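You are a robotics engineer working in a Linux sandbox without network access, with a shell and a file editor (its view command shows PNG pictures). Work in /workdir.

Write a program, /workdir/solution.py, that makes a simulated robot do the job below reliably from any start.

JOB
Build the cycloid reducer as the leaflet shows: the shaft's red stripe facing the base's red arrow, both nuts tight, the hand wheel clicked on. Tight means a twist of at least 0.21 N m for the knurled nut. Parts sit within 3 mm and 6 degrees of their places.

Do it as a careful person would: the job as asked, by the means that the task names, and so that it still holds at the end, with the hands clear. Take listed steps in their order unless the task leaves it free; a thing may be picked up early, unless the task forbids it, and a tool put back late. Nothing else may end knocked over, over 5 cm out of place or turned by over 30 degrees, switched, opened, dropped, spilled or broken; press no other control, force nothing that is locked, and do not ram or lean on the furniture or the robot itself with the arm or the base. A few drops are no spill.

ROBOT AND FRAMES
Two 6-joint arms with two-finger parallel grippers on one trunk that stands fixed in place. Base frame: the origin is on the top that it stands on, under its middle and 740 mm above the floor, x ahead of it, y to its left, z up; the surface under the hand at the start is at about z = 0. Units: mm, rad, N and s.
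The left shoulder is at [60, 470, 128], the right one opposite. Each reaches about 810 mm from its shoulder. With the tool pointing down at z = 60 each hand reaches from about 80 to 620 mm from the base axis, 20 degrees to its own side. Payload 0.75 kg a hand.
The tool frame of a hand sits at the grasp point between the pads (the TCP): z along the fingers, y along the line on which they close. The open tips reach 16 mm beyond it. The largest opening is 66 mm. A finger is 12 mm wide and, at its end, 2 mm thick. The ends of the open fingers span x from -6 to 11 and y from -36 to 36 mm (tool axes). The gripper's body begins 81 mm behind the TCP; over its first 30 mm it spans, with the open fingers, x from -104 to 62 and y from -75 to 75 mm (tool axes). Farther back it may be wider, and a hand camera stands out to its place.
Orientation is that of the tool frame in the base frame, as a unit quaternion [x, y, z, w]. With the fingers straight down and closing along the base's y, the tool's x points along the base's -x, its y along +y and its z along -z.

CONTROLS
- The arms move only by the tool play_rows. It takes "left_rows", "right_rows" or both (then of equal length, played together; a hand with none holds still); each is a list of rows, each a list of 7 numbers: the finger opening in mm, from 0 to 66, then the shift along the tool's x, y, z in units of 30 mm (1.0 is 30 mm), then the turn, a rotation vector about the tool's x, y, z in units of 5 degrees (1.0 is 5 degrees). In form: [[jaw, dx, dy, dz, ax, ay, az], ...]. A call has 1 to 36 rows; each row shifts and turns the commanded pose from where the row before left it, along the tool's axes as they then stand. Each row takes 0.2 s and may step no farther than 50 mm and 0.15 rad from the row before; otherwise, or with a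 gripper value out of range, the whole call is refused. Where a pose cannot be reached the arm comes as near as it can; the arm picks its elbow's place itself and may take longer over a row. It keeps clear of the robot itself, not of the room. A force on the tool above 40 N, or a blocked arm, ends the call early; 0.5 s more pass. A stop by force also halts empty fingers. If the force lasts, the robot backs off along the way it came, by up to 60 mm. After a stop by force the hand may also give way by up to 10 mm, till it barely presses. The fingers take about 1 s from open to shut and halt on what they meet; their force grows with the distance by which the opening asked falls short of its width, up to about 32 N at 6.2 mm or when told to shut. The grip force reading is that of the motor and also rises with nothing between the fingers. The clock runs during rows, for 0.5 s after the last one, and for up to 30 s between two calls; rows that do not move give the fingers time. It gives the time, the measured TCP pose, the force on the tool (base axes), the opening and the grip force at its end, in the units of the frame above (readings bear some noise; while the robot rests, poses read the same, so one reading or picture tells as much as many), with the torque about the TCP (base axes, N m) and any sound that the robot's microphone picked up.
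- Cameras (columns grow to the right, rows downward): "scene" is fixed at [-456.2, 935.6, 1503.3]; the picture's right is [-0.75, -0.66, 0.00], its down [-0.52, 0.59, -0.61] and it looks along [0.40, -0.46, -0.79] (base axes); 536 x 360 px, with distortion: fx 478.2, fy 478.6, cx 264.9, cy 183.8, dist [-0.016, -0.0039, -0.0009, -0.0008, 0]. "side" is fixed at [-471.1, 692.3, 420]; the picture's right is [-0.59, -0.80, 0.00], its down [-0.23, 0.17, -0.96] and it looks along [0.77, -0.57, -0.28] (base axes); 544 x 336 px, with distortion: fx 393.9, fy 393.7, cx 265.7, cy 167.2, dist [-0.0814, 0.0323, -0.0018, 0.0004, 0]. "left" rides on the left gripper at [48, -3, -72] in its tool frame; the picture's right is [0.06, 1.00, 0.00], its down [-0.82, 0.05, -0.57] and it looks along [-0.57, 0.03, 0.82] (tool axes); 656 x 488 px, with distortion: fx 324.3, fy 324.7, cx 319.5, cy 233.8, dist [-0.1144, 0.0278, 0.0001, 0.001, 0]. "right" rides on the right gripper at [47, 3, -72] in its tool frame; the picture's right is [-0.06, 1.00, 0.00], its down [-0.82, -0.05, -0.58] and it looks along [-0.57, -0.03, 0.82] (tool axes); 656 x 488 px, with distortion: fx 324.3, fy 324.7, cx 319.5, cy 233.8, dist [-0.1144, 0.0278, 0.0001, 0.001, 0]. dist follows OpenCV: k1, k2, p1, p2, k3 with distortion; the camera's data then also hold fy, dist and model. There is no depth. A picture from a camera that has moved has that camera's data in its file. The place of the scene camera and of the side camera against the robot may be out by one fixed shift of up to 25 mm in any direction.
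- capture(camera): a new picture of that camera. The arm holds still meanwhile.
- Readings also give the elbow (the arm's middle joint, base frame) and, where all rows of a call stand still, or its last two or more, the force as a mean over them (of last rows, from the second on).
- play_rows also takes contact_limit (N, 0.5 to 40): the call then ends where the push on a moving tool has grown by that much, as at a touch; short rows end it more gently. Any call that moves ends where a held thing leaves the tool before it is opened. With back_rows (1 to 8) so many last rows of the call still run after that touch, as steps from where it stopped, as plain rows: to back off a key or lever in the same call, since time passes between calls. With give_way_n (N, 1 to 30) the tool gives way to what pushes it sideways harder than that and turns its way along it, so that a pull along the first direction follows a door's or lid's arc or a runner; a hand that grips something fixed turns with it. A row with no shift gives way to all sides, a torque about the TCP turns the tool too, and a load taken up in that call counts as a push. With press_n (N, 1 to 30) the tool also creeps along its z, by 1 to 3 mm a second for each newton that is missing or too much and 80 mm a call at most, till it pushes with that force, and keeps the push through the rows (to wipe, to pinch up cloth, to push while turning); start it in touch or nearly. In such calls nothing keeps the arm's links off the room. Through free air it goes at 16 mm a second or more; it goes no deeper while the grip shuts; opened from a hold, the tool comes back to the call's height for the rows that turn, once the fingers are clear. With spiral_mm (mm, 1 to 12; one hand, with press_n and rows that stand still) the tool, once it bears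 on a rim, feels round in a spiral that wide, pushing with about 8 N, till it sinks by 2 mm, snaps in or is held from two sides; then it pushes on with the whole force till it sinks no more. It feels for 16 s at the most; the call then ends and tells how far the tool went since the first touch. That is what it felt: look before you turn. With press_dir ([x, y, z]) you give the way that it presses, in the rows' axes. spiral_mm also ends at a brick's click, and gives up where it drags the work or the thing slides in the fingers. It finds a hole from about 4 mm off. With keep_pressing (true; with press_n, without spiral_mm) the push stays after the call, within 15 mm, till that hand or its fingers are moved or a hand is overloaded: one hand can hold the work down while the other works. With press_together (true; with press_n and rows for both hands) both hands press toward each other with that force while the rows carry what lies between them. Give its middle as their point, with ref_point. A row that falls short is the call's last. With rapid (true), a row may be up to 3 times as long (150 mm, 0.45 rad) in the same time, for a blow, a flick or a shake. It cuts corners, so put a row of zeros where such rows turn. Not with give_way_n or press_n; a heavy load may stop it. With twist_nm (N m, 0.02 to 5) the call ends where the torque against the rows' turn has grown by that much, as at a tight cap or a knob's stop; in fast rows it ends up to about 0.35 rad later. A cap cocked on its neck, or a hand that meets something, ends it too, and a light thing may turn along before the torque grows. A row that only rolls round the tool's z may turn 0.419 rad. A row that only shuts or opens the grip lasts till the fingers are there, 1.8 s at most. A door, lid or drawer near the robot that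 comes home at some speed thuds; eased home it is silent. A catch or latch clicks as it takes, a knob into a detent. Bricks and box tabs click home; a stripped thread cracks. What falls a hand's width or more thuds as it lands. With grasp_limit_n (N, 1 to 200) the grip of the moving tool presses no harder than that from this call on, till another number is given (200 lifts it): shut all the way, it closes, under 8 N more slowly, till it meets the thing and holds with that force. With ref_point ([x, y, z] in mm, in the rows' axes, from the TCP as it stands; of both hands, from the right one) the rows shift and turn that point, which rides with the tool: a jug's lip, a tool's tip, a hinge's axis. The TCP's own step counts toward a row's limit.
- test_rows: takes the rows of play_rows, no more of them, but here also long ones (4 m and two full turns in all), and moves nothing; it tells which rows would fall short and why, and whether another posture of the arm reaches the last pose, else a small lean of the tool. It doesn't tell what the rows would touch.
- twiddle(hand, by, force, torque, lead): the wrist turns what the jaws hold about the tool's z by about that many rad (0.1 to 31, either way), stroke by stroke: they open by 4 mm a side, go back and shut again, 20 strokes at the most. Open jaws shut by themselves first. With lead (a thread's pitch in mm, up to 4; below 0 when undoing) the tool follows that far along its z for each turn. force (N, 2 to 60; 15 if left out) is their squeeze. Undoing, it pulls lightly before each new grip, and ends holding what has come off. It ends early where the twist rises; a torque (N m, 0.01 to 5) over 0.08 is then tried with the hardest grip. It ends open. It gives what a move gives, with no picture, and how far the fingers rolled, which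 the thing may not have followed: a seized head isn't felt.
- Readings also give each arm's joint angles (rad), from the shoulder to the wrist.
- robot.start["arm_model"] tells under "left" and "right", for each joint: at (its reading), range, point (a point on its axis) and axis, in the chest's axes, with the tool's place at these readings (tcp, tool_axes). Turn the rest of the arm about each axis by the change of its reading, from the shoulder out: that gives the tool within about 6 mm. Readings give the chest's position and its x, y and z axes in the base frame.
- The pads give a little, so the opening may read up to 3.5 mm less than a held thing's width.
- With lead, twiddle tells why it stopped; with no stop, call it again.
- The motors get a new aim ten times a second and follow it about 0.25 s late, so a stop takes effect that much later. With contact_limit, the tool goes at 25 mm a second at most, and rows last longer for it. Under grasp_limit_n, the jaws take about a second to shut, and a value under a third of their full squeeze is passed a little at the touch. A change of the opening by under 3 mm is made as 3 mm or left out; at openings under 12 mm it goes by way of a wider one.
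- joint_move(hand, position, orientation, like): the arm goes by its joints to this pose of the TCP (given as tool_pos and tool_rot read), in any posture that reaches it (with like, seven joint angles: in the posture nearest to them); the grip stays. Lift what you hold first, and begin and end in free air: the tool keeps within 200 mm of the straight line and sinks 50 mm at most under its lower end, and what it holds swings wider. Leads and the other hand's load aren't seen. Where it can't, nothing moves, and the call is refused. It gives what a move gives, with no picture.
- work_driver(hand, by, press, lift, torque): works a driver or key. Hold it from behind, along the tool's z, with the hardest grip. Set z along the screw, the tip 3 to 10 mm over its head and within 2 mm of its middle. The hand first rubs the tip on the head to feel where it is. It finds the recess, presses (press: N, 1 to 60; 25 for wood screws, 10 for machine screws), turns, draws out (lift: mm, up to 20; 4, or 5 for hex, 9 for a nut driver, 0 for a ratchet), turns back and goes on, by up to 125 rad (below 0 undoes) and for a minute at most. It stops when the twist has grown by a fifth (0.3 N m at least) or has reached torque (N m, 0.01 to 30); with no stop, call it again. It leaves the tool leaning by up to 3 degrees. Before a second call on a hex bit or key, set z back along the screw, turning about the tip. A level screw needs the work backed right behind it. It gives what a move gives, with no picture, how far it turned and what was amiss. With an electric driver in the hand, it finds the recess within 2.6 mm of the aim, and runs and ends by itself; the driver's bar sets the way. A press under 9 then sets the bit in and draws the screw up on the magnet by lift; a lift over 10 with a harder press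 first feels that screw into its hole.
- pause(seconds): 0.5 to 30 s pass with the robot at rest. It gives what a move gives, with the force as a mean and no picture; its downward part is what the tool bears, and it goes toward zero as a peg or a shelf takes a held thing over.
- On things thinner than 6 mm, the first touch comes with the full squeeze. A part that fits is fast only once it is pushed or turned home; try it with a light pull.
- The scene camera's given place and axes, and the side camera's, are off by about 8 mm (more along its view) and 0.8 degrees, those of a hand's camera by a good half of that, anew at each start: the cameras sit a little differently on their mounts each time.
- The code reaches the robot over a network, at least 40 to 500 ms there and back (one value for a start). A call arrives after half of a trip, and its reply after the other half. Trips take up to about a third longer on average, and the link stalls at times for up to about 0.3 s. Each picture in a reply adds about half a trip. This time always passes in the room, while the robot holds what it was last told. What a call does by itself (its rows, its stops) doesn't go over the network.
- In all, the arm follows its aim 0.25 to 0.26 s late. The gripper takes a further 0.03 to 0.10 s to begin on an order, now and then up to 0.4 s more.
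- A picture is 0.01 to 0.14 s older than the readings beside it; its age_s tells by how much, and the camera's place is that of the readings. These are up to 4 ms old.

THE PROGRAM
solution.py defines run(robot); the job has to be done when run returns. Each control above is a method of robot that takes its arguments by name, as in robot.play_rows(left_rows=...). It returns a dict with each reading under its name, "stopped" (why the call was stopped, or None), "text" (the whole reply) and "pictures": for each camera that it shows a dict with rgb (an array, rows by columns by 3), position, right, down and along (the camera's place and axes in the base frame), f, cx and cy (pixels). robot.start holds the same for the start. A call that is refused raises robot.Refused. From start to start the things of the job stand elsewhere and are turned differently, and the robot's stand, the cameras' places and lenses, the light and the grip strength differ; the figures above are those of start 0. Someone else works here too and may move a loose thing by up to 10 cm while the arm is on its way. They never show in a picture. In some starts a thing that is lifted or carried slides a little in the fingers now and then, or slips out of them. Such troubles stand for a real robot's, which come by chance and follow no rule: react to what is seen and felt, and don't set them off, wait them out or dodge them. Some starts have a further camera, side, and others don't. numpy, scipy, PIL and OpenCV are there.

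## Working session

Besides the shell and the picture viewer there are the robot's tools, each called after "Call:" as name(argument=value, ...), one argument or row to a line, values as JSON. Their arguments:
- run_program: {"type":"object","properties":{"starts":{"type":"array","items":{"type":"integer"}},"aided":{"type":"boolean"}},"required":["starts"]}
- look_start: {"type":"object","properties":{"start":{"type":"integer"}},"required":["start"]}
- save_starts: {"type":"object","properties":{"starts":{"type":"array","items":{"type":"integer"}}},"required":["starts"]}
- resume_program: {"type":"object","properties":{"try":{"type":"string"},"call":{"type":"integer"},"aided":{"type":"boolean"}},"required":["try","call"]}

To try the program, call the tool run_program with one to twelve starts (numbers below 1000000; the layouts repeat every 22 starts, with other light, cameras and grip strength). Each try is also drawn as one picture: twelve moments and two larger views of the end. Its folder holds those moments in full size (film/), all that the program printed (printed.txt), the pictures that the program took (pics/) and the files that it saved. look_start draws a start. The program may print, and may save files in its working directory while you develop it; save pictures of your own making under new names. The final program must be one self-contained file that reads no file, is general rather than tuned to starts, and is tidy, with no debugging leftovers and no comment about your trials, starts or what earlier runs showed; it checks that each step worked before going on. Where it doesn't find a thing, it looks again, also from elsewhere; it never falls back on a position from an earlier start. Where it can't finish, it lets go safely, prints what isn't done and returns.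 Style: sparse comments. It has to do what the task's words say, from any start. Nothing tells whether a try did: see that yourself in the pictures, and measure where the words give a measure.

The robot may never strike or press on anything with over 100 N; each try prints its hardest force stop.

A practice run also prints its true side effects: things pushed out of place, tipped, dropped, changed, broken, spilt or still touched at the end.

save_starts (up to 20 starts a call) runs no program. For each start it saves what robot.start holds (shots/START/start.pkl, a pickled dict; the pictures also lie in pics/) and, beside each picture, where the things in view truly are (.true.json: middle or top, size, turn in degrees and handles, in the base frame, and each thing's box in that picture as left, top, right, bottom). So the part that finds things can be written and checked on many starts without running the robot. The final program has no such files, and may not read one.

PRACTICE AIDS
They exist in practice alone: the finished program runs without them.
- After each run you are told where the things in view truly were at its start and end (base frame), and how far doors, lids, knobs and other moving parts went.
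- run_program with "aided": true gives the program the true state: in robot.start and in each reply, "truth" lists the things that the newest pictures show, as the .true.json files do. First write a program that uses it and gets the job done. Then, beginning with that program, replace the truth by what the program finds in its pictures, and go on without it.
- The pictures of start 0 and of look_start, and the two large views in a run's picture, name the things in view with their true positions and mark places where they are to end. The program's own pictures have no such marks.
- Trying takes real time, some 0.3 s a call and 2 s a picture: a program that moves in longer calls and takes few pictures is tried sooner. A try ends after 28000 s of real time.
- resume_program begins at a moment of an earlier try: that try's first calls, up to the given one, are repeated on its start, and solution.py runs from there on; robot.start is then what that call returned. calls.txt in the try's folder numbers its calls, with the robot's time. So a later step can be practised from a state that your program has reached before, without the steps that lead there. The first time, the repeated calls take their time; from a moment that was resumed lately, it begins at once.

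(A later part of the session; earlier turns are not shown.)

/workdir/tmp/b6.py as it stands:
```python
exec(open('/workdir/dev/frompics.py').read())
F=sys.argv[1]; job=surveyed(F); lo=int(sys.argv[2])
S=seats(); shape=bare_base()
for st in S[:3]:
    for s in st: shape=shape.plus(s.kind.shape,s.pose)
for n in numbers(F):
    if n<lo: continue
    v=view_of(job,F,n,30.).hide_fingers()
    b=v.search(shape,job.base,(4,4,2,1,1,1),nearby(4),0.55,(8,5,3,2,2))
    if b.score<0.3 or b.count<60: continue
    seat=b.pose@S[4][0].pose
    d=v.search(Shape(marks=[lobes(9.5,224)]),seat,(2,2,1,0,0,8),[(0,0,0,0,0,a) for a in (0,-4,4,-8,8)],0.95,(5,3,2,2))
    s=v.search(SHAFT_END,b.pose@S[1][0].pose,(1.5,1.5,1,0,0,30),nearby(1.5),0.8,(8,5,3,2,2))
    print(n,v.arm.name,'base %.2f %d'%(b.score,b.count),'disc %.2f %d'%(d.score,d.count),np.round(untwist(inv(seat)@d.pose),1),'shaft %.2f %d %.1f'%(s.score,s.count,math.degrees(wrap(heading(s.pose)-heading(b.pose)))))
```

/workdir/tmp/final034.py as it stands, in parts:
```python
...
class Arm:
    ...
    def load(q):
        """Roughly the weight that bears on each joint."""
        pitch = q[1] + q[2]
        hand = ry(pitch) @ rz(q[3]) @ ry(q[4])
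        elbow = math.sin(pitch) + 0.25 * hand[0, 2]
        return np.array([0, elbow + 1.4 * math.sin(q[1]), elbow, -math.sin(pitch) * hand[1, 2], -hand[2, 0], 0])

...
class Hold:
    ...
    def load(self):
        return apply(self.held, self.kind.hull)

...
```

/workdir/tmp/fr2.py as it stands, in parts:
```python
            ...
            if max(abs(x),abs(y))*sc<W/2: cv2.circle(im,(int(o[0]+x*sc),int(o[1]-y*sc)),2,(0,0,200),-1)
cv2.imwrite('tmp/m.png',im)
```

Call:
run_program(
  starts=[210,211,212,213,214,215,216,217,218,219,220,221],
)

```text
start 210: the program ran to its end; ended at 1113 s after 491 calls; force stops 0; side effects: none; picture: runs/034_start210/film.png
truly, at the start (base frame, mm): reducer base middle [249.0, -6.0, 44.0], turned -86.0 degrees; ball bearing middle [121.0, -53.0, 9.0], turned 20.0 degrees; cam shaft middle [377.0, 94.0, 44.0], turned -85.0 degrees; brass roller middle [31.0, -65.0, 9.0], turned -84.0 degrees; brass roller middle [289.0, -415.0, 9.0], turned 66.0 degrees; brass roller middle [278.0, -359.0, 9.0], turned -126.0 degrees; brass roller middle [358.0, -45.0, 9.0], turned -84.0 degrees; brass roller middle [436.0, -242.0, 9.0], turned -30.0 degrees; brass roller middle [385.0, 6.0, 9.0], turned -30.0 degrees; brass roller middle [149.0, -172.0, 9.0], turned -62.0 degrees; brass roller middle [-13.0, -93.0, 9.0], turned 53.0 degrees; cam bush middle [177.0, 313.0, 12.0], turned -31.0 degrees; lobed disc middle [270.0, 288.0, 12.0], turned -171.0 degrees; spacer tube middle [94.0, 71.0, 24.0], turned 83.0 degrees; spacer tube middle [220.0, 366.0, 24.0], turned -15.0 degrees; bridge bar middle [340.0, -260.0, 17.0], turned -90.0 degrees
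truly, at the end (base frame, mm): reducer base middle [249.0, -6.0, 44.0], turned -86.0 degrees; ball bearing middle [255.0, -6.0, 23.0], turned 37.0 degrees; cam shaft middle [252.0, -6.0, 60.0], turned -86.0 degrees; brass roller middle [221.0, -44.0, 41.0], turned 25.0 degrees; brass roller middle [204.0, -9.0, 41.0], turned 93.0 degrees; brass roller middle [292.0, -39.0, 41.0], turned -46.0 degrees; brass roller middle [217.0, 27.0, 41.0], turned 37.0 degrees; brass roller middle [288.0, 32.0, 41.0], turned -47.0 degrees; brass roller middle [305.0, -3.0, 41.0], turned -82.0 degrees; brass roller middle [251.0, 44.0, 41.0], turned 23.0 degrees; cam bush middle [252.0, -6.0, 47.0], turned -41.0 degrees; lobed disc middle [252.0, -8.0, 47.0], turned 171.0 degrees; spacer tube middle [260.0, -85.0, 38.0], turned 53.0 degrees; bridge bar middle [254.0, -6.0, 67.0], turned -87.0 degrees; flanged guide middle [255.0, -6.0, 73.0], turned 128.0 degrees; knurled nut middle [249.0, 74.0, 80.0], turned -39.0 degrees
A nut is tightened to 0.35 N m.
A nut is tightened to 0.38 N m.
The reducer is built: nuts tight, wheel clicked on.

start 211: the program ran to its end; ended at 969 s after 450 calls; force stops 0; side effects: none; picture: runs/034_start211/film.png
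truly, at the start (base frame, mm): reducer base middle [272.0, 94.0, 44.0], turned -97.0 degrees; ball bearing middle [270.0, 265.0, 9.0], turned 21.0 degrees; cam shaft middle [55.0, 212.0, 44.0], turned 0.0 degrees; brass roller middle [138.0, 173.0, 9.0], turned 131.0 degrees; brass roller middle [286.0, -265.0, 9.0], turned 86.0 degrees; brass roller middle [311.0, -300.0, 9.0], turned 80.0 degrees; brass roller middle [402.0, -128.0, 9.0], turned 72.0 degrees; brass roller middle [434.0, -94.0, 9.0], turned 108.0 degrees; brass roller middle [192.0, -45.0, 9.0], turned 166.0 degrees; brass roller middle [149.0, -142.0, 9.0], turned 36.0 degrees; brass roller middle [277.0, -39.0, 9.0], turned -71.0 degrees; cam bush middle [154.0, 282.0, 12.0], turned 62.0 degrees; lobed disc middle [283.0, 376.0, 12.0], turned -171.0 degrees; spacer tube middle [337.0, 468.0, 24.0], turned -153.0 degrees; spacer tube middle [429.0, 351.0, 24.0], turned 56.0 degrees; bridge bar middle [340.0, -160.0, 17.0], turned -90.0 degrees
truly, at the end (base frame, mm): reducer base middle [272.0, 94.0, 44.0], turned -97.0 degrees; ball bearing middle [277.0, 93.0, 23.0], turned 8.0 degrees; cam shaft middle [274.0, 93.0, 60.0], turned -99.0 degrees; brass roller middle [284.0, 142.0, 41.0], turned 134.0 degrees; brass roller middle [238.0, 62.0, 41.0], turned 113.0 degrees; brass roller middle [228.0, 100.0, 41.0], turned -92.0 degrees; brass roller middle [308.0, 53.0, 41.0], turned 97.0 degrees; brass roller middle [271.0, 43.0, 41.0], turned -20.0 degrees; brass roller middle [247.0, 133.0, 41.0], turned -179.0 degrees; brass roller middle [317.0, 124.0, 41.0], turned 70.0 degrees; brass roller middle [327.0, 87.0, 41.0], turned 163.0 degrees; cam bush middle [274.0, 93.0, 47.0], turned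 61.0 degrees; lobed disc middle [274.0, 91.0, 47.0], turned 157.0 degrees; spacer tube middle [288.0, 172.0, 38.0], turned 154.0 degrees; spacer tube middle [267.0, 14.0, 38.0], turned 10.0 degrees; bridge bar middle [277.0, 93.0, 67.0], turned -98.0 degrees
A nut is tightened to 0.38 N m.
A nut is tightened to 0.36 N m.
The reducer is built: nuts tight, wheel clicked on.

start 212: the program ran to its end; ended at 1281 s after 575 calls; force stops 3, the hardest at 40 N; side effects: none; picture: runs/034_start212/film.png
truly, at the start (base frame, mm): reducer base middle [190.0, 116.0, 44.0], turned -123.0 degrees; ball bearing middle [452.0, 93.0, 9.0], turned -64.0 degrees; cam shaft middle [-8.0, 330.0, 44.0], turned -105.0 degrees; brass roller middle [71.0, -61.0, 9.0], turned 75.0 degrees; brass roller middle [137.0, -305.0, 9.0], turned -124.0 degrees; brass roller middle [416.0, -301.0, 9.0], turned 122.0 degrees; brass roller middle [260.0, -98.0, 9.0], turned 140.0 degrees; brass roller middle [175.0, -346.0, 9.0], turned -54.0 degrees; brass roller middle [128.0, -235.0, 9.0], turned 0.0 degrees; brass roller middle [170.0, -133.0, 9.0], turned -12.0 degrees; brass roller middle [377.0, 41.0, 9.0], turned 42.0 degrees; cam bush middle [110.0, 335.0, 12.0], turned 124.0 degrees; lobed disc middle [254.0, 574.0, 12.0], turned -36.0 degrees; spacer tube middle [280.0, 295.0, 24.0], turned 82.0 degrees; spacer tube middle [45.0, 203.0, 24.0], turned -82.0 degrees; bridge bar middle [340.0, -160.0, 17.0], turned -90.0 degrees
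truly, at the end (base frame, mm): reducer base middle [190.0, 117.0, 44.0], turned -123.0 degrees; ball bearing middle [195.0, 114.0, 23.0], turned -88.0 degrees; cam shaft middle [192.0, 115.0, 60.0], turned -123.0 degrees; brass roller middle [244.0, 124.0, 41.0], turned 97.0 degrees; brass roller middle [167.0, 71.0, 41.0], turned 43.0 degrees; brass roller middle [146.0, 103.0, 41.0], turned -177.0 degrees; brass roller middle [184.0, 163.0, 41.0], turned 148.0 degrees; brass roller middle [205.0, 64.0, 41.0], turned -144.0 degrees; brass roller middle [237.0, 86.0, 41.0], turned -5.0 degrees; brass roller middle [153.0, 140.0, 41.0], turned -1.0 degrees; brass roller middle [222.0, 156.0, 41.0], turned -12.0 degrees; cam bush middle [193.0, 115.0, 47.0], turned 125.0 degrees; lobed disc middle [194.0, 114.0, 47.0], turned -124.0 degrees; spacer tube middle [151.0, 46.0, 38.0], turned 32.0 degrees; spacer tube middle [239.0, 181.0, 38.0], turned -32.0 degrees; bridge bar middle [195.0, 114.0, 67.0], turned -123.0 degrees
Trying again: the roller is not where it was.
A nut is tightened to 0.35 N m.
A nut is tightened to 0.36 N m.
The reducer is built: nuts tight, wheel clicked on.

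start 213: the program ran to its end; ended at 1108 s after 515 calls; force stops 0; side effects: none; picture: runs/034_start213/film.png
truly, at the start (base frame, mm): reducer base middle [238.0, -34.0, 44.0], turned 91.0 degrees; ball bearing middle [371.0, 72.0, 9.0], turned 176.0 degrees; cam shaft middle [271.0, 239.0, 44.0], turned 91.0 degrees; brass roller middle [316.0, -462.0, 9.0], turned 97.0 degrees; brass roller middle [202.0, -293.0, 9.0], turned -115.0 degrees; brass roller middle [261.0, -439.0, 9.0], turned 139.0 degrees; brass roller middle [-7.0, -336.0, 9.0], turned -93.0 degrees; brass roller middle [162.0, -367.0, 9.0], turned 143.0 degrees; brass roller middle [206.0, 103.0, 9.0], turned 27.0 degrees; brass roller middle [361.0, -110.0, 9.0], turned 22.0 degrees; cam bush middle [191.0, -204.0, 12.0], turned 170.0 degrees; lobed disc middle [74.0, 229.0, 12.0], turned 119.0 degrees; spacer tube middle [214.0, 196.0, 24.0], turned 94.0 degrees; spacer tube middle [304.0, 398.0, 24.0], turned -96.0 degrees; bridge bar middle [340.0, -260.0, 17.0], turned -90.0 degrees; flanged guide middle [427.0, 210.0, 11.0], turned 113.0 degrees
truly, at the end (base frame, mm): reducer base middle [238.0, -34.0, 44.0], turned 91.0 degrees; ball bearing middle [231.0, -34.0, 23.0], turned 161.0 degrees; cam shaft middle [234.0, -34.0, 60.0], turned 92.0 degrees; brass roller middle [282.0, -33.0, 41.0], turned 150.0 degrees; brass roller middle [197.0, -70.0, 41.0], turned -103.0 degrees; brass roller middle [266.0, 2.0, 41.0], turned -163.0 degrees; brass roller middle [181.0, -36.0, 41.0], turned -141.0 degrees; brass roller middle [268.0, -70.0, 41.0], turned 134.0 degrees; brass roller middle [195.0, 0.0, 41.0], turned 29.0 degrees; brass roller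 middle [233.0, -84.0, 41.0], turned 28.0 degrees; cam bush middle [234.0, -34.0, 47.0], turned -176.0 degrees; lobed disc middle [233.0, -33.0, 47.0], turned 41.0 degrees; spacer tube middle [233.0, -115.0, 38.0], turned 95.0 degrees; spacer tube middle [230.0, 45.0, 38.0], turned -148.0 degrees; bridge bar middle [231.0, -35.0, 67.0], turned -89.0 degrees; flanged guide middle [231.0, -35.0, 73.0], turned 57.0 degrees
A nut is tightened to 0.43 N m.
A nut is tightened to 0.40 N m.
The reducer is built: nuts tight, wheel clicked on.

start 214: the program ran to its end; ended at 1103 s after 478 calls; force stops 1, the hardest at 40 N; side effects: none; picture: runs/034_start214/film.png
truly, at the start (base frame, mm): reducer base middle [246.0, 16.0, 44.0], turned -90.0 degrees; ball bearing middle [93.0, 166.0, 9.0], turned -84.0 degrees; cam shaft middle [244.0, 447.0, 44.0], turned 158.0 degrees; brass roller middle [225.0, -423.0, 9.0], turned 9.0 degrees; brass roller middle [183.0, -361.0, 9.0], turned 111.0 degrees; brass roller middle [292.0, -536.0, 9.0], turned -118.0 degrees; brass roller middle [263.0, -149.0, 9.0], turned -91.0 degrees; brass roller middle [417.0, -52.0, 9.0], turned 41.0 degrees; brass roller middle [101.0, 49.0, 9.0], turned -27.0 degrees; brass roller middle [326.0, -445.0, 9.0], turned 29.0 degrees; brass roller middle [155.0, -244.0, 9.0], turned 152.0 degrees; cam bush middle [200.0, -134.0, 12.0], turned 36.0 degrees; lobed disc middle [403.0, 303.0, 12.0], turned -156.0 degrees; spacer tube middle [422.0, 19.0, 24.0], turned 16.0 degrees; spacer tube middle [384.0, 73.0, 24.0], turned 73.0 degrees; bridge bar middle [340.0, -260.0, 17.0], turned -90.0 degrees
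truly, at the end (base frame, mm): reducer base middle [246.0, 16.0, 44.0], turned -90.0 degrees; ball bearing middle [252.0, 16.0, 23.0], turned -75.0 degrees; brass roller middle [288.0, -19.0, 41.0], turned 91.0 degrees; brass roller middle [287.0, 52.0, 41.0], turned -73.0 degrees; brass roller middle [252.0, -34.0, 41.0], turned -39.0 degrees; brass roller middle [202.0, 16.0, 41.0], turned -117.0 degrees; brass roller middle [302.0, 17.0, 41.0], turned 145.0 degrees; brass roller middle [252.0, 66.0, 41.0], turned -61.0 degrees; brass roller middle [217.0, -20.0, 41.0], turned 100.0 degrees; brass roller middle [216.0, 51.0, 41.0], turned -119.0 degrees; cam bush middle [249.0, 16.0, 47.0], turned 34.0 degrees; lobed disc middle [248.0, 14.0, 47.0], turned 167.0 degrees; spacer tube middle [252.0, -64.0, 38.0], turned 31.0 degrees; spacer tube middle [251.0, 96.0, 38.0], turned 58.0 degrees; bridge bar middle [252.0, 16.0, 67.0], turned -89.0 degrees; flanged guide middle [252.0, 16.0, 73.0], turned -18.0 degrees
Trying again: the roller is not where it was.
A nut is tightened to 0.35 N m.
A nut is tightened to 0.36 N m.
The reducer is built: nuts tight, wheel clicked on.

start 215: the program ran to its end; ended at 1388 s after 552 calls; force stops 0; side effects: none; picture: runs/034_start215/film.png
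truly, at the start (base frame, mm): reducer base middle [283.0, -124.0, 44.0], turned -95.0 degrees; ball bearing middle [143.0, 24.0, 9.0], turned -121.0 degrees; cam shaft middle [424.0, 265.0, 44.0], turned 114.0 degrees; brass roller middle [86.0, -13.0, 9.0], turned -178.0 degrees; brass roller middle [385.0, -256.0, 9.0], turned -120.0 degrees; brass roller middle [405.0, -133.0, 9.0], turned -41.0 degrees; brass roller middle [409.0, -206.0, 9.0], turned 66.0 degrees; brass roller middle [116.0, -278.0, 9.0], turned 0.0 degrees; brass roller middle [262.0, -502.0, 9.0], turned 69.0 degrees; brass roller middle [59.0, -346.0, 9.0], turned 130.0 degrees; brass roller middle [270.0, -465.0, 9.0], turned -148.0 degrees; cam bush middle [512.0, 159.0, 12.0], turned 10.0 degrees; lobed disc middle [309.0, 176.0, 12.0], turned -146.0 degrees; spacer tube middle [144.0, 163.0, 24.0], turned 61.0 degrees; spacer tube middle [98.0, 102.0, 24.0], turned -96.0 degrees; bridge bar middle [340.0, -360.0, 17.0], turned -90.0 degrees
truly, at the end (base frame, mm): reducer base middle [283.0, -125.0, 44.0], turned -95.0 degrees; ball bearing middle [289.0, -126.0, 23.0], turned -140.0 degrees; cam shaft middle [286.0, -126.0, 60.0], turned -93.0 degrees; brass roller middle [257.0, -87.0, 41.0], turned -57.0 degrees; brass roller middle [327.0, -93.0, 41.0], turned -99.0 degrees; brass roller middle [294.0, -76.0, 41.0], turned -8.0 degrees; brass roller middle [239.0, -121.0, 41.0], turned 69.0 degrees; brass roller middle [284.0, -175.0, 41.0], turned -15.0 degrees; brass roller middle [321.0, -164.0, 41.0], turned 134.0 degrees; brass roller middle [250.0, -158.0, 41.0], turned -92.0 degrees; cam bush middle [286.0, -126.0, 47.0], turned -54.0 degrees; lobed disc middle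 [285.0, -127.0, 47.0], turned 161.0 degrees; spacer tube middle [296.0, -46.0, 38.0], turned 71.0 degrees; spacer tube middle [282.0, -205.0, 38.0], turned -146.0 degrees; bridge bar middle [288.0, -126.0, 67.0], turned -95.0 degrees; flanged guide middle [289.0, -126.0, 73.0], turned 164.0 degrees
A nut is tightened to 0.39 N m.
A nut is tightened to 0.38 N m.
The reducer is built: nuts tight, wheel clicked on.

start 216: the program ran to its end; ended at 1305 s after 531 calls; force stops 1, the hardest at 40 N; side effects: none; picture: runs/034_start216/film.png
truly, at the start (base frame, mm): reducer base middle [345.0, -23.0, 44.0], turned -73.0 degrees; ball bearing middle [440.0, 149.0, 9.0], turned 76.0 degrees; cam shaft middle [82.0, 331.0, 44.0], turned -21.0 degrees; brass roller middle [59.0, -318.0, 9.0], turned -51.0 degrees; brass roller middle [190.0, -259.0, 9.0], turned 155.0 degrees; brass roller middle [221.0, -58.0, 9.0], turned -20.0 degrees; brass roller middle [435.0, -173.0, 9.0], turned 5.0 degrees; brass roller middle [246.0, -507.0, 9.0], turned 105.0 degrees; brass roller middle [216.0, 125.0, 9.0], turned 167.0 degrees; brass roller middle [268.0, -338.0, 9.0], turned 96.0 degrees; brass roller middle [162.0, 17.0, 9.0], turned -90.0 degrees; cam bush middle [284.0, 393.0, 12.0], turned 156.0 degrees; lobed disc middle [356.0, 295.0, 12.0], turned -160.0 degrees; spacer tube middle [215.0, -113.0, 24.0], turned -77.0 degrees; spacer tube middle [222.0, 412.0, 24.0], turned -122.0 degrees; bridge bar middle [340.0, -260.0, 17.0], turned -90.0 degrees
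truly, at the end (base frame, mm): reducer base middle [345.0, -23.0, 44.0], turned -73.0 degrees; ball bearing middle [351.0, -22.0, 23.0], turned 69.0 degrees; cam shaft middle [348.0, -23.0, 60.0], turned -71.0 degrees; brass roller middle [399.0, -7.0, 41.0], turned 39.0 degrees; brass roller middle [366.0, -69.0, 41.0], turned 172.0 degrees; brass roller middle [395.0, -45.0, 41.0], turned -74.0 degrees; brass roller middle [307.0, 2.0, 41.0], turned 60.0 degrees; brass roller middle [327.0, -66.0, 41.0], turned 179.0 degrees; brass roller middle [375.0, 22.0, 41.0], turned -42.0 degrees; brass roller middle [303.0, -36.0, 41.0], turned 124.0 degrees; brass roller middle [336.0, 27.0, 41.0], turned -73.0 degrees; cam bush middle [348.0, -23.0, 47.0], turned 109.0 degrees; lobed disc middle [348.0, -24.0, 47.0], turned -175.0 degrees; spacer tube middle [374.0, -98.0, 38.0], turned -70.0 degrees; spacer tube middle [328.0, 55.0, 38.0], turned -164.0 degrees; bridge bar middle [351.0, -21.0, 67.0], turned 107.0 degrees
Trying again: the guide is not where it was.
A nut is tightened to 0.38 N m.
A nut is tightened to 0.35 N m.
The reducer is built: nuts tight, wheel clicked on.

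start 217: the program ran to its end; ended at 1111 s after 481 calls; force stops 0; side effects: none; picture: runs/034_start217/film.png
truly, at the start (base frame, mm): reducer base middle [263.0, -15.0, 44.0], turned -90.0 degrees; ball bearing middle [382.0, -16.0, 9.0], turned -127.0 degrees; cam shaft middle [390.0, 266.0, 44.0], turned -62.0 degrees; brass roller middle [174.0, -192.0, 9.0], turned 100.0 degrees; brass roller middle [222.0, -150.0, 9.0], turned 152.0 degrees; brass roller middle [224.0, -244.0, 9.0], turned -35.0 degrees; brass roller middle [85.0, -194.0, 9.0], turned 32.0 degrees; brass roller middle [412.0, -303.0, 9.0], turned -135.0 degrees; brass roller middle [162.0, -372.0, 9.0], turned -105.0 degrees; brass roller middle [214.0, -421.0, 9.0], turned 32.0 degrees; brass roller middle [461.0, -157.0, 9.0], turned -91.0 degrees; cam bush middle [53.0, 123.0, 12.0], turned 116.0 degrees; lobed disc middle [290.0, 358.0, 12.0], turned 118.0 degrees; spacer tube middle [94.0, -14.0, 24.0], turned 11.0 degrees; spacer tube middle [378.0, 92.0, 24.0], turned -144.0 degrees; bridge bar middle [340.0, -260.0, 17.0], turned -90.0 degrees
truly, at the end (base frame, mm): reducer base middle [263.0, -15.0, 44.0], turned -90.0 degrees; ball bearing middle [269.0, -15.0, 23.0], turned 13.0 degrees; cam shaft middle [266.0, -15.0, 60.0], turned -88.0 degrees; brass roller middle [319.0, -16.0, 41.0], turned 92.0 degrees; brass roller middle [234.0, 20.0, 41.0], turned 164.0 degrees; brass roller middle [305.0, 20.0, 41.0], turned -31.0 degrees; brass roller middle [269.0, -65.0, 41.0], turned 8.0 degrees; brass roller middle [234.0, -51.0, 41.0], turned -100.0 degrees; brass roller middle [269.0, 35.0, 41.0], turned 120.0 degrees; brass roller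 middle [305.0, -51.0, 41.0], turned 145.0 degrees; brass roller middle [219.0, -15.0, 41.0], turned -100.0 degrees; cam bush middle [266.0, -15.0, 47.0], turned 47.0 degrees; lobed disc middle [265.0, -15.0, 47.0], turned 64.0 degrees; spacer tube middle [269.0, -95.0, 38.0], turned 22.0 degrees; spacer tube middle [270.0, 65.0, 38.0], turned -147.0 degrees; bridge bar middle [270.0, -15.0, 67.0], turned -90.0 degrees
Trying again: the roller is not where it was.
A nut is tightened to 0.36 N m.
A nut is tightened to 0.36 N m.
The reducer is built: nuts tight, wheel clicked on.

start 218: the program ran to its end; ended at 1081 s after 494 calls; force stops 0; side effects: none; picture: runs/034_start218/film.png
truly, at the start (base frame, mm): reducer base middle [278.0, -92.0, 44.0], turned -95.0 degrees; ball bearing middle [451.0, -96.0, 9.0], turned 31.0 degrees; cam shaft middle [409.0, -35.0, 44.0], turned 84.0 degrees; brass roller middle [440.0, -381.0, 9.0], turned 148.0 degrees; brass roller middle [131.0, -90.0, 9.0], turned -27.0 degrees; brass roller middle [395.0, -112.0, 9.0], turned 82.0 degrees; brass roller middle [256.0, -471.0, 9.0], turned -37.0 degrees; brass roller middle [175.0, -478.0, 9.0], turned 34.0 degrees; brass roller middle [266.0, -405.0, 9.0], turned 73.0 degrees; brass roller middle [61.0, -124.0, 9.0], turned -118.0 degrees; brass roller middle [384.0, -440.0, 9.0], turned 129.0 degrees; cam bush middle [441.0, 28.0, 12.0], turned -14.0 degrees; lobed disc middle [324.0, 415.0, 12.0], turned -161.0 degrees; spacer tube middle [163.0, -28.0, 24.0], turned -102.0 degrees; spacer tube middle [450.0, 95.0, 24.0], turned -166.0 degrees; bridge bar middle [340.0, -360.0, 17.0], turned -90.0 degrees
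truly, at the end (base frame, mm): reducer base middle [278.0, -92.0, 44.0], turned -95.0 degrees; ball bearing middle [284.0, -93.0, 23.0], turned 48.0 degrees; cam shaft middle [281.0, -92.0, 60.0], turned -96.0 degrees; brass roller middle [245.0, -125.0, 41.0], turned -173.0 degrees; brass roller middle [252.0, -54.0, 41.0], turned -24.0 degrees; brass roller middle [322.0, -61.0, 41.0], turned 93.0 degrees; brass roller middle [316.0, -131.0, 41.0], turned 143.0 degrees; brass roller middle [234.0, -88.0, 41.0], turned 53.0 degrees; brass roller middle [334.0, -97.0, 41.0], turned -148.0 degrees; lobed disc middle [281.0, -94.0, 47.0], turned 162.0 degrees; spacer tube middle [277.0, -173.0, 38.0], turned -118.0 degrees; spacer tube middle [292.0, -13.0, 38.0], turned 55.0 degrees; bridge bar middle [284.0, -92.0, 67.0], turned -95.0 degrees; flanged guide middle [284.0, -92.0, 73.0], turned -73.0 degrees; knurled nut middle [276.0, -172.0, 80.0], turned -132.0 degrees; knurled nut middle [291.0, -13.0, 80.0], turned -105.0 degrees
Trying again: the roller is not where it was.
A nut is tightened to 0.35 N m.
A nut is tightened to 0.47 N m.
The reducer is built: nuts tight, wheel clicked on.

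start 219: the program ran to its end; ended at 1068 s after 493 calls; force stops 0; side effects: none; picture: runs/034_start219/film.png
truly, at the start (base frame, mm): reducer base middle [316.0, -99.0, 44.0], turned -56.0 degrees; ball bearing middle [114.0, -237.0, 9.0], turned -86.0 degrees; cam shaft middle [370.0, 168.0, 44.0], turned 1.0 degrees; brass roller middle [210.0, -488.0, 9.0], turned -11.0 degrees; brass roller middle [252.0, -411.0, 9.0], turned -92.0 degrees; brass roller middle [277.0, -533.0, 9.0], turned -167.0 degrees; brass roller middle [468.0, -131.0, 9.0], turned 111.0 degrees; brass roller middle [176.0, -218.0, 9.0], turned 26.0 degrees; brass roller middle [436.0, -478.0, 9.0], turned -106.0 degrees; brass roller middle [262.0, -278.0, 9.0], turned -40.0 degrees; brass roller middle [480.0, -372.0, 9.0], turned -131.0 degrees; cam bush middle [173.0, 132.0, 12.0], turned 142.0 degrees; lobed disc middle [227.0, 386.0, 12.0], turned 115.0 degrees; spacer tube middle [280.0, 51.0, 24.0], turned 80.0 degrees; spacer tube middle [248.0, 176.0, 24.0], turned 42.0 degrees; bridge bar middle [340.0, -360.0, 17.0], turned -90.0 degrees
truly, at the end (base frame, mm): reducer base middle [316.0, -99.0, 44.0], turned -56.0 degrees; cam shaft middle [318.0, -97.0, 60.0], turned -57.0 degrees; brass roller middle [272.0, -86.0, 41.0], turned 80.0 degrees; brass roller middle [331.0, -46.0, 41.0], turned -47.0 degrees; brass roller middle [349.0, -137.0, 41.0], turned 148.0 degrees; brass roller middle [311.0, -145.0, 41.0], turned 19.0 degrees; brass roller middle [280.0, -124.0, 41.0], turned -47.0 degrees; brass roller middle [363.0, -68.0, 41.0], turned -31.0 degrees; brass roller middle [370.0, -106.0, 41.0], turned -77.0 degrees; cam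 bush middle [318.0, -97.0, 47.0], turned 114.0 degrees; lobed disc middle [320.0, -96.0, 47.0], turned -56.0 degrees; spacer tube middle [366.0, -163.0, 38.0], turned -88.0 degrees; spacer tube middle [277.0, -29.0, 38.0], turned 15.0 degrees; bridge bar middle [321.0, -96.0, 67.0], turned -56.0 degrees; flanged guide middle [321.0, -95.0, 73.0], turned -21.0 degrees; knurled nut middle [366.0, -162.0, 80.0], turned 151.0 degrees
A nut is tightened to 0.37 N m.
A nut is tightened to 0.37 N m.
The reducer is built: nuts tight, wheel clicked on.

start 220: the program ran to its end; ended at 1133 s after 508 calls; force stops 2, the hardest at 40 N; side effects: none; picture: runs/034_start220/film.png
truly, at the start (base frame, mm): reducer base middle [245.0, 75.0, 44.0], turned -87.0 degrees; ball bearing middle [317.0, 386.0, 9.0], turned 80.0 degrees; cam shaft middle [56.0, 114.0, 44.0], turned -124.0 degrees; brass roller middle [139.0, -97.0, 9.0], turned 129.0 degrees; brass roller middle [316.0, -300.0, 9.0], turned 64.0 degrees; brass roller middle [378.0, 63.0, 9.0], turned 167.0 degrees; brass roller middle [368.0, 4.0, 9.0], turned 36.0 degrees; brass roller middle [396.0, -192.0, 9.0], turned -10.0 degrees; brass roller middle [300.0, -362.0, 9.0], turned 3.0 degrees; brass roller middle [258.0, -61.0, 9.0], turned -60.0 degrees; brass roller middle [75.0, -175.0, 9.0], turned -21.0 degrees; cam bush middle [125.0, 282.0, 12.0], turned -38.0 degrees; lobed disc middle [319.0, 482.0, 12.0], turned -30.0 degrees; spacer tube middle [82.0, 200.0, 24.0], turned -163.0 degrees; spacer tube middle [401.0, 583.0, 24.0], turned 25.0 degrees; bridge bar middle [340.0, -160.0, 17.0], turned -90.0 degrees
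truly, at the end (base frame, mm): reducer base middle [245.0, 75.0, 44.0], turned -87.0 degrees; ball bearing middle [252.0, 75.0, 23.0], turned 35.0 degrees; cam shaft middle [249.0, 75.0, 60.0], turned -88.0 degrees; brass roller middle [285.0, 112.0, 41.0], turned 149.0 degrees; brass roller middle [289.0, 42.0, 41.0], turned -42.0 degrees; brass roller middle [248.0, 125.0, 41.0], turned 150.0 degrees; brass roller middle [214.0, 108.0, 41.0], turned -101.0 degrees; brass roller middle [218.0, 37.0, 41.0], turned 20.0 degrees; brass roller middle [254.0, 25.0, 41.0], turned 43.0 degrees; brass roller middle [301.0, 78.0, 41.0], turned 179.0 degrees; brass roller middle [201.0, 72.0, 41.0], turned 103.0 degrees; cam bush middle [249.0, 74.0, 47.0], turned -43.0 degrees; lobed disc middle [250.0, 74.0, 47.0], turned -91.0 degrees; spacer tube middle [256.0, -4.0, 38.0], turned -149.0 degrees; spacer tube middle [247.0, 155.0, 38.0], turned -45.0 degrees; bridge bar middle [251.0, 75.0, 67.0], turned -87.0 degrees
A nut is tightened to 0.37 N m.
A nut is tightened to 0.36 N m.
The reducer is built: nuts tight, wheel clicked on.

start 221: the program ran to its end; ended at 1200 s after 577 calls; force stops 0; side effects: none; picture: runs/034_start221/film.png
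truly, at the start (base frame, mm): reducer base middle [354.0, -163.0, 44.0], turned -176.0 degrees; ball bearing middle [199.0, -38.0, 9.0], turned 109.0 degrees; cam shaft middle [147.0, 33.0, 44.0], turned 1.0 degrees; brass roller middle [484.0, -353.0, 9.0], turned -132.0 degrees; brass roller middle [429.0, -307.0, 9.0], turned 102.0 degrees; brass roller middle [74.0, -194.0, 9.0], turned 99.0 degrees; brass roller middle [176.0, -631.0, 9.0], turned -54.0 degrees; brass roller middle [191.0, -361.0, 9.0], turned 102.0 degrees; brass roller middle [134.0, -260.0, 9.0], turned -76.0 degrees; brass roller middle [279.0, -573.0, 9.0], turned -4.0 degrees; brass roller middle [237.0, -371.0, 9.0], turned 21.0 degrees; cam bush middle [146.0, 324.0, 12.0], turned -69.0 degrees; lobed disc middle [373.0, 175.0, 12.0], turned 144.0 degrees; spacer tube middle [250.0, 238.0, 24.0], turned -118.0 degrees; spacer tube middle [162.0, 233.0, 24.0], turned -69.0 degrees; bridge bar middle [340.0, -360.0, 17.0], turned -90.0 degrees
truly, at the end (base frame, mm): reducer base middle [354.0, -163.0, 44.0], turned -176.0 degrees; ball bearing middle [354.0, -170.0, 23.0], turned 97.0 degrees; cam shaft middle [354.0, -167.0, 60.0], turned -177.0 degrees; brass roller middle [321.0, -207.0, 41.0], turned -96.0 degrees; brass roller middle [304.0, -173.0, 41.0], turned 43.0 degrees; brass roller middle [316.0, -137.0, 41.0], turned 96.0 degrees; brass roller middle [404.0, -166.0, 41.0], turned 41.0 degrees; brass roller middle [392.0, -202.0, 41.0], turned 27.0 degrees; cam bush middle [354.0, -167.0, 47.0], turned -122.0 degrees; lobed disc middle [352.0, -167.0, 47.0], turned 81.0 degrees; spacer tube middle [275.0, -175.0, 38.0], turned -177.0 degrees; spacer tube middle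 [434.0, -164.0, 38.0], turned -123.0 degrees; bridge bar middle [354.0, -170.0, 67.0], turned -176.0 degrees; flanged guide middle [354.0, -170.0, 73.0], turned 173.0 degrees; knurled nut middle [274.0, -174.0, 80.0], turned 88.0 degrees; knurled nut middle [434.0, -164.0, 80.0], turned 23.0 degrees
Trying again: the bearing is not where it was.
Trying again: the left arm was stopped on its way: stopped in row 6 (left hand): the held thing left the tool; the commanded pose is now the measured one.
A nut is tightened to 0.35 N m.
A nut is tightened to 0.40 N m.
The reducer is built: nuts tight, wheel clicked on.
```

Call:
save_starts(
  starts=[211,212,214,220],
)

```text
shots/211: start.pkl, pics/000_scene.true.json, pics/000_right.true.json, pics/000_left.true.json, pics/000_side.true.json
shots/212: start.pkl, pics/000_scene.true.json, pics/000_right.true.json, pics/000_left.true.json, pics/000_side.true.json
shots/214: start.pkl, pics/000_scene.true.json, pics/000_right.true.json, pics/000_left.true.json, pics/000_side.true.json
shots/220: start.pkl, pics/000_scene.true.json, pics/000_right.true.json, pics/000_left.true.json, pics/000_side.true.json
```

```bash
cd /workdir; python - <<'E'
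import cv2,numpy as np,glob
ims=[]
for s in range(210,222):
    im=cv2.imread(sorted(glob.glob(f'runs/034_start{s}/film/*.png'))[-1])
    hsv=cv2.cvtColor(im,cv2.COLOR_BGR2HSV).astype(int)
    m=(hsv[...,0]>45)&(hsv[...,0]<75)&(hsv[...,1]>110)&(hsv[...,2]>40)
    n,lab,st,c=cv2.connectedComponentsWithStats(m.astype(np.uint8)); 
    x,y=c[1+st[1:,4].argmax()] if n>1 else (im.shape[1]/2,im.shape[0]/2)
    k=im.shape[1]/536; w,h=int(80*k),int(60*k)
    cr=cv2.getRectSubPix(im,(2*w,2*h),(x,y+15*k)); cr=cv2.resize(cr,(480,360),interpolation=cv2.INTER_CUBIC)
    cv2.putText(cr,str(s),(5,20),0,0.7,(0,255,255),2); ims.append(cr)
print(im.shape)
cv2.imwrite('tmp/m.png',np.vstack([np.hstack(ims[i:i+4]) for i in range(0,12,4)]))
E
tail -32 runs/034_start212/calls.txt
```

```text
(400, 640, 3)
544 1226.5 s capture
545 1229.0 s play_rows
546 1230.7 s play_rows
547 1232.2 s play_rows
548 1233.4 s play_rows
549 1235.1 s play_rows
550 1236.5 s play_rows
551 1238.4 s play_rows
552 1240.3 s play_rows
553 1240.4 s capture
554 1244.7 s play_rows
555 1244.9 s capture
556 1246.7 s play_rows
557 1248.5 s play_rows
558 1250.0 s play_rows
559 1251.5 s play_rows
560 1252.8 s play_rows
561 1257.5 s play_rows
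562 1257.7 s capture
563 1260.2 s play_rows
564 1261.8 s play_rows
565 1263.2 s play_rows
566 1264.7 s play_rows
567 1267.0 s play_rows
568 1267.1 s capture
569 1269.3 s play_rows
570 1271.2 s play_rows
571 1271.3 s capture
572 1273.0 s joint_move
573 1274.4 s play_rows
574 1276.3 s play_rows
575 1281.2 s play_rows
```

View /workdir/tmp/m.png

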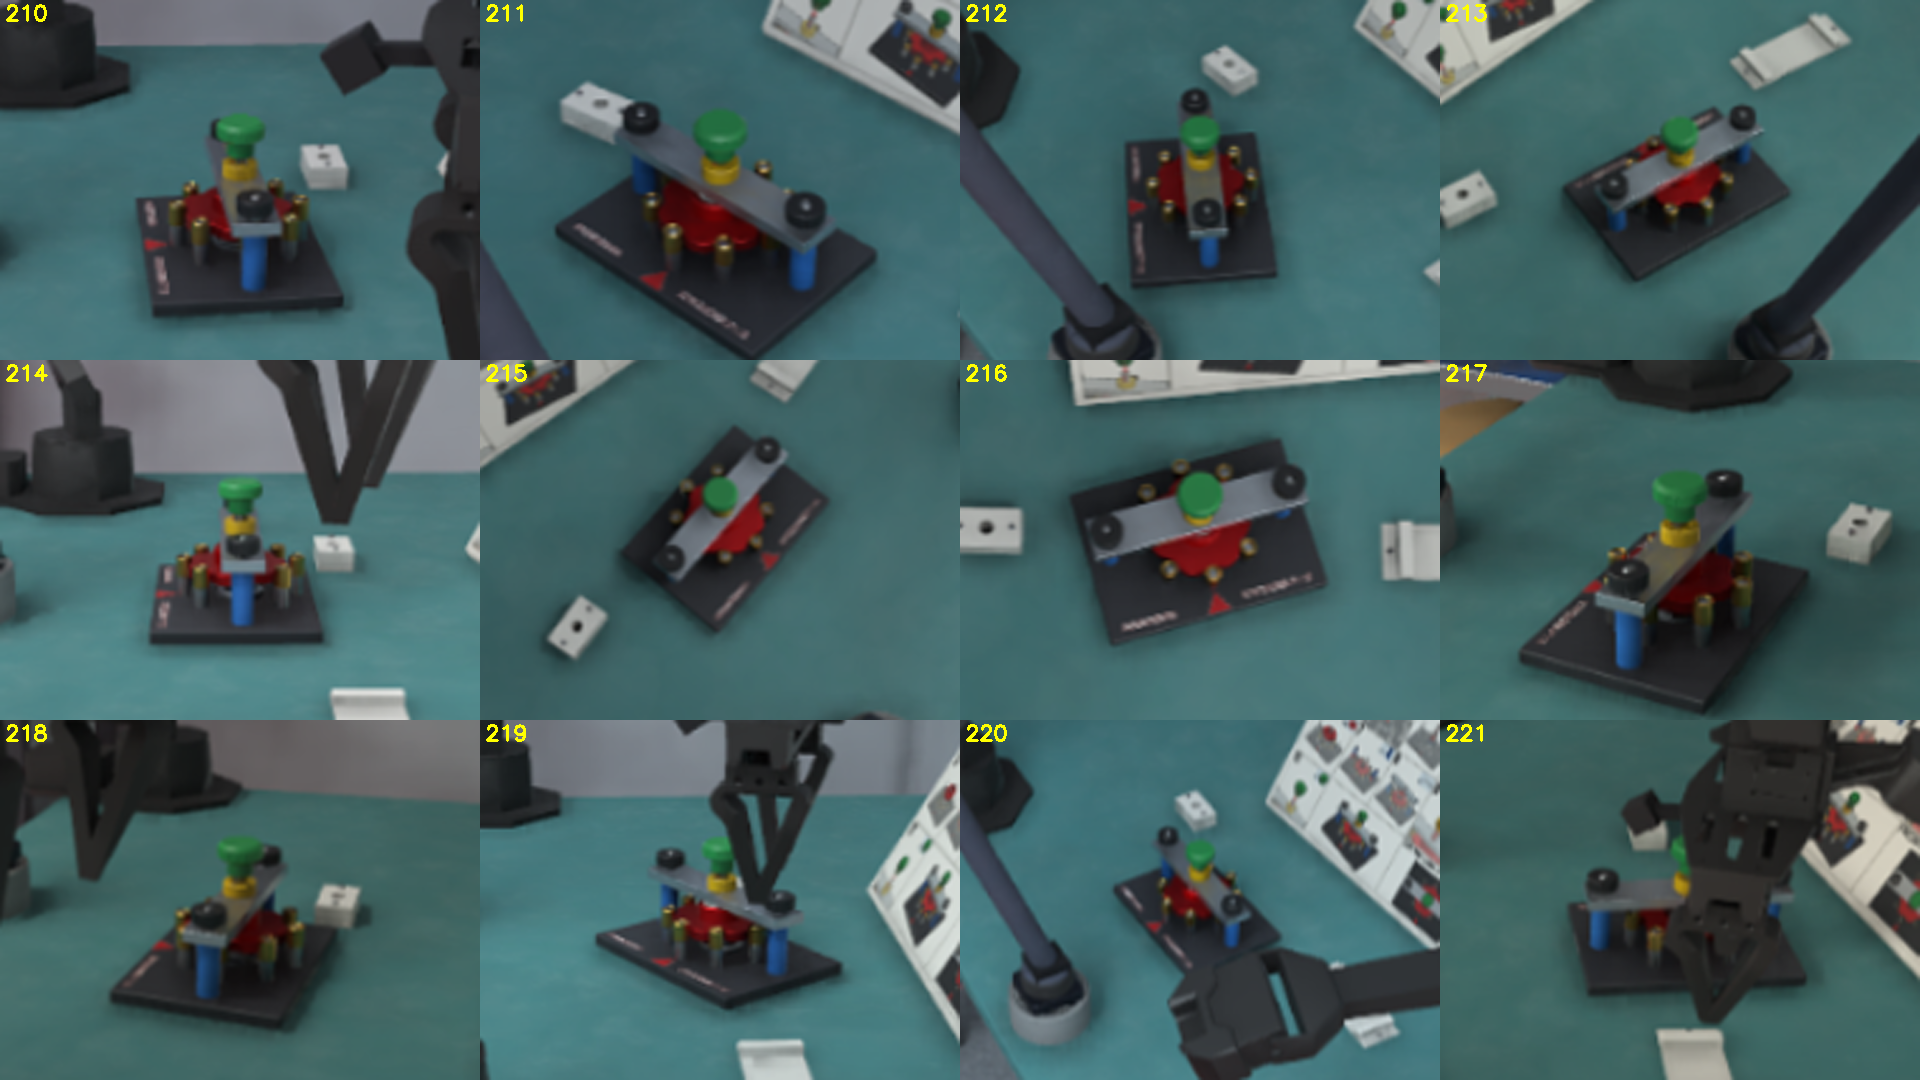

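```bash
cd /workdir; python - <<'E'
import glob,json
for s in (212,220,214,216):
    F=f'runs/034_start{s}'; L=[l.split() for l in open(F+'/calls.txt')]
    pics=[f for f in sorted(glob.glob(F+'/pics/*.png')) if '/000_' not in f]; k=-1; out=[]
    for i,l in enumerate(L):
        if l[3]=='capture': k+=1
        if l[3]=='joint_move' and k>=0:
            p=json.load(open(pics[k][:-3]+'json'))
            out.append(f"{l[0]}(after pic {pics[k].split('/')[-1][:5]}, prev {L[i-1][3][:4]} {float(L[i-1][1])-float(L[i-2][1]):.1f}s, cam {[round(x) for x in p['position']]})")
    print(s,*out,sep='\n  ')
E
for s in 211 220; do echo $s; python tmp/b6.py runs/034_start$s 250 | grep -v ^found | awk '$8>100 && $7>0.4' | cut -c1-110; done; echo 214; python tmp/b6.py runs/034_start214 480 | grep -v ^found
```

```text
212
  107(after pic 129_r, prev capt 0.1s, cam [200, 96, 127])
  153(after pic 181_r, prev capt 0.1s, cam [192, 101, 130])
  176(after pic 206_r, prev capt 0.2s, cam [132, 46, 118])
  193(after pic 224_r, prev capt 0.2s, cam [218, 29, 117])
  280(after pic 317_l, prev capt 0.2s, cam [168, 148, 150])
  288(after pic 326_l, prev capt 0.1s, cam [170, 145, 136])
  416(after pic 459_r, prev capt 0.2s, cam [192, 83, 170])
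  460(after pic 506_r, prev capt 0.1s, cam [189, 13, 164])
  476(after pic 520_r, prev play 1.6s, cam [322, 22, 106])
  534(after pic 583_l, prev capt 0.2s, cam [199, 158, 161])
  572(after pic 622_l, prev capt 0.1s, cam [181, 154, 189])
220
  155(after pic 181_r, prev capt 0.2s, cam [241, 94, 124])
  175(after pic 204_r, prev capt 0.1s, cam [279, 83, 126])
  203(after pic 234_l, prev capt 0.2s, cam [273, 106, 119])
  395(after pic 437_r, prev capt 0.1s, cam [289, -38, 164])
  412(after pic 452_r, prev play 1.6s, cam [128, -26, 120])
  468(after pic 513_l, prev capt 0.1s, cam [201, 141, 162])
  505(after pic 551_l, prev capt 0.2s, cam [232, 112, 188])
214
  109(after pic 131_r, prev capt 0.1s, cam [296, -72, 127])
  181(after pic 211_r, prev capt 0.1s, cam [345, -18, 139])
  209(after pic 241_r, prev capt 0.1s, cam [323, 55, 127])
  227(after pic 260_r, prev capt 0.2s, cam [235, -28, 154])
  322(after pic 360_l, prev capt 0.2s, cam [241, 58, 199])
  381(after pic 423_r, prev capt 0.1s, cam [294, -101, 166])
  397(after pic 437_r, prev play 1.6s, cam [152, -13, 110])
  449(after pic 494_l, prev capt 0.1s, cam [212, 94, 166])
  475(after pic 521_l, prev capt 0.1s, cam [236, 64, 194])
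216
  100(after pic 126_r, prev capt 0.3s, cam [300, -102, 123])
  352(after pic 397_r, prev capt 0.3s, cam [322, -60, 162])
  362(after pic 407_r, prev capt 0.3s, cam [326, -55, 164])
  412(after pic 460_r, prev capt 0.4s, cam [400, -143, 166])
  432(after pic 478_r, prev play 1.8s, cam [194, -12, 107])
  454(after pic 503_l, prev capt 0.3s, cam [337, 3, 170])
  494(after pic 545_l, prev capt 0.4s, cam [284, 44, 164])
  528(after pic 580_r, prev capt 0.3s, cam [317, -70, 179])
211
283 left base 0.47 504 disc 0.81 162 [-0.   0.3  0.5 -0.  -0.  -0.1] shaft 0.86 50 -0.5
307 left base 0.46 574 disc 0.74 156 [-0.3  0.3 -0.2 -0.   0.  -0. ] shaft 0.00 0 0.0
311 left base 0.40 521 disc 0.65 142 [-0.3  0.8  0.3 -0.  -0.  -0.2] shaft 0.00 0 0.0
318 right base 0.51 509 disc 0.63 124 [-0.7 -0.1  0.3  0.  -0.  -1.4] shaft 0.60 50 0.8
332 right base 0.37 574 disc 0.54 170 [-0.7  0.8 -0.1 -0.  -0.  -0.6] shaft 0.78 50 0.6
334 right base 0.33 570 disc 0.54 167 [-0.4  0.9  0.5  0.  -0.  -0.5] shaft 0.80 50 1.3
345 left base 0.37 693 disc 0.60 220 [-0.2  0.2  1.   0.  -0.  -0.2] shaft 0.22 50 4.5
351 left base 0.37 640 disc 0.61 204 [-0.2  0.3  1.1  0.   0.  -0.1] shaft 0.30 50 -37.4
358 left base 0.40 567 disc 0.59 181 [-0.1 -0.   1.1  0.   0.  -2.6] shaft 0.90 50 -1.9
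360 left base 0.39 558 disc 0.58 179 [-0.1 -0.1  0.8 -0.  -0.  -2.7] shaft 0.88 50 -2.1
370 right base 0.40 480 disc 0.56 127 [-0.5  0.6  0.1 -0.  -0.  -3.2] shaft 0.96 46 -2.0
374 right base 0.30 394 disc 0.48 124 [-0.7  0.5  0.5  0.   0.  -3.1] shaft 0.93 14 -3.4
410 right base 0.42 487 disc 0.63 108 [-0.5  0.7 -0.  -0.   0.  -3.4] shaft 0.00 0 0.0
476 left base 0.44 694 disc 0.67 210 [-0.2  0.2  1.1 -0.  -0.  -2.4] shaft 0.92 50 -1.9
483 left base 0.36 691 disc 0.52 221 [ 0.  -0.2  1.2  0.  -0.  -2.5] shaft 0.04 50 -4.6
488 left base 0.34 641 disc 0.57 202 [ 0.1 -0.1  0.9 -0.   0.  -2.6] shaft 0.00 0 0.0
492 left base 0.31 627 disc 0.57 207 [-0.   0.7  0.9 -0.   0.  -2.5] shaft 0.04 50 -0.0
220
257 left base 0.66 479 disc 0.46 124 [-0.9 -1.4 -0.4  0.   0.   6.1] shaft 0.00 0 0.0
302 left base 0.43 486 disc 0.43 149 [-0.6  0.5  0.3  0.   0.   1.6] shaft 0.70 50 3.8
304 left base 0.43 474 disc 0.76 146 [-0.4  0.8  0.5  0.  -0.   1.9] shaft 0.72 50 4.4
316 left base 0.44 579 disc 0.53 157 [-0.9  0.9  0.  -0.  -0.   0.6] shaft 0.00 0 0.0
320 left base 0.45 507 disc 0.43 109 [-0.7  0.5  0.4 -0.  -0.   0.8] shaft 0.08 24 -0.9
322 left base 0.50 387 disc 0.60 103 [-0.6  1.   0.6  0.  -0.   1.5] shaft 0.00 0 0.0
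353 right base 0.34 635 disc 0.41 196 [-0.9  1.   0.   0.   0.   0.6] shaft 0.80 50 3.7
360 right base 0.41 565 disc 0.52 179 [-0.8  0.7 -0.3  0.  -0.   0.7] shaft 0.82 50 3.8
362 right base 0.46 562 disc 0.54 173 [-0.9  0.7 -0.4  0.   0.   0.7] shaft 0.84 50 4.2
364 right base 0.47 562 disc 0.50 176 [-0.9  0.7 -0.4  0.  -0.   0.6] shaft 0.86 50 4.0
369 left base 0.42 650 disc 0.53 224 [-0.8  0.9 -0.1 -0.   0.   0.9] shaft 0.00 0 0.0
374 left base 0.30 690 disc 0.61 205 [-0.3  1.1  1.3 -0.   0.   1.5] shaft 0.34 50 2.3
378 left base 0.37 650 disc 0.57 189 [-0.6  0.7  0.2  0.  -0.   1.2] shaft 0.62 50 4.0
382 left base 0.36 574 disc 0.60 165 [-0.5  0.6 -0.  -0.  -0.   1.2] shaft 0.80 50 4.8
384 left base 0.38 574 disc 0.62 162 [-0.4  0.6  0.1 -0.  -0.   1.3] shaft 0.82 50 4.3
389 right base 0.36 648 disc 0.47 218 [-0.6  1.2  0.   0.  -0.   0.2] shaft 0.00 0 0.0
396 right base 0.38 522 disc 0.51 140 [-0.6  0.8 -0.2 -0.  -0.   0.5] shaft 0.90 50 3.7
399 right base 0.30 400 disc 0.48 123 [-0.8  0.8  0.1  0.   0.   0.7] shaft 0.00 0 0.0
437 right base 0.63 409 disc 0.62 120 [-0.8 -0.  -0.8 -0.   0.   0.2] shaft 0.00 0 0.0
523 left base 0.44 707 disc 0.69 208 [-0.5  0.7  0.2 -0.  -0.   1.2] shaft 1.00 50 4.7
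526 left base 0.42 630 disc 0.64 205 [-0.6  0.6  0.7 -0.   0.   0.9] shaft 0.96 50 3.9
536 left base 0.44 704 disc 0.67 211 [-0.5  0.4  0.4 -0.   0.  -4.8] shaft 0.98 50 -1.7
543 left base 0.30 696 disc 0.54 207 [-0.3  0.8  0.9 -0.  -0.  -4.4] shaft 0.12 50 2.4
214
503 left base 0.43 735 disc 0.68 209 [ 0.6  0.2  0.3 -0.   0.  -1.2] shaft 0.98 50 -1.0
511 left base 0.32 704 disc 0.57 214 [ 0.7  0.2  0.   0.   0.  -1. ] shaft 0.12 50 2.9
```

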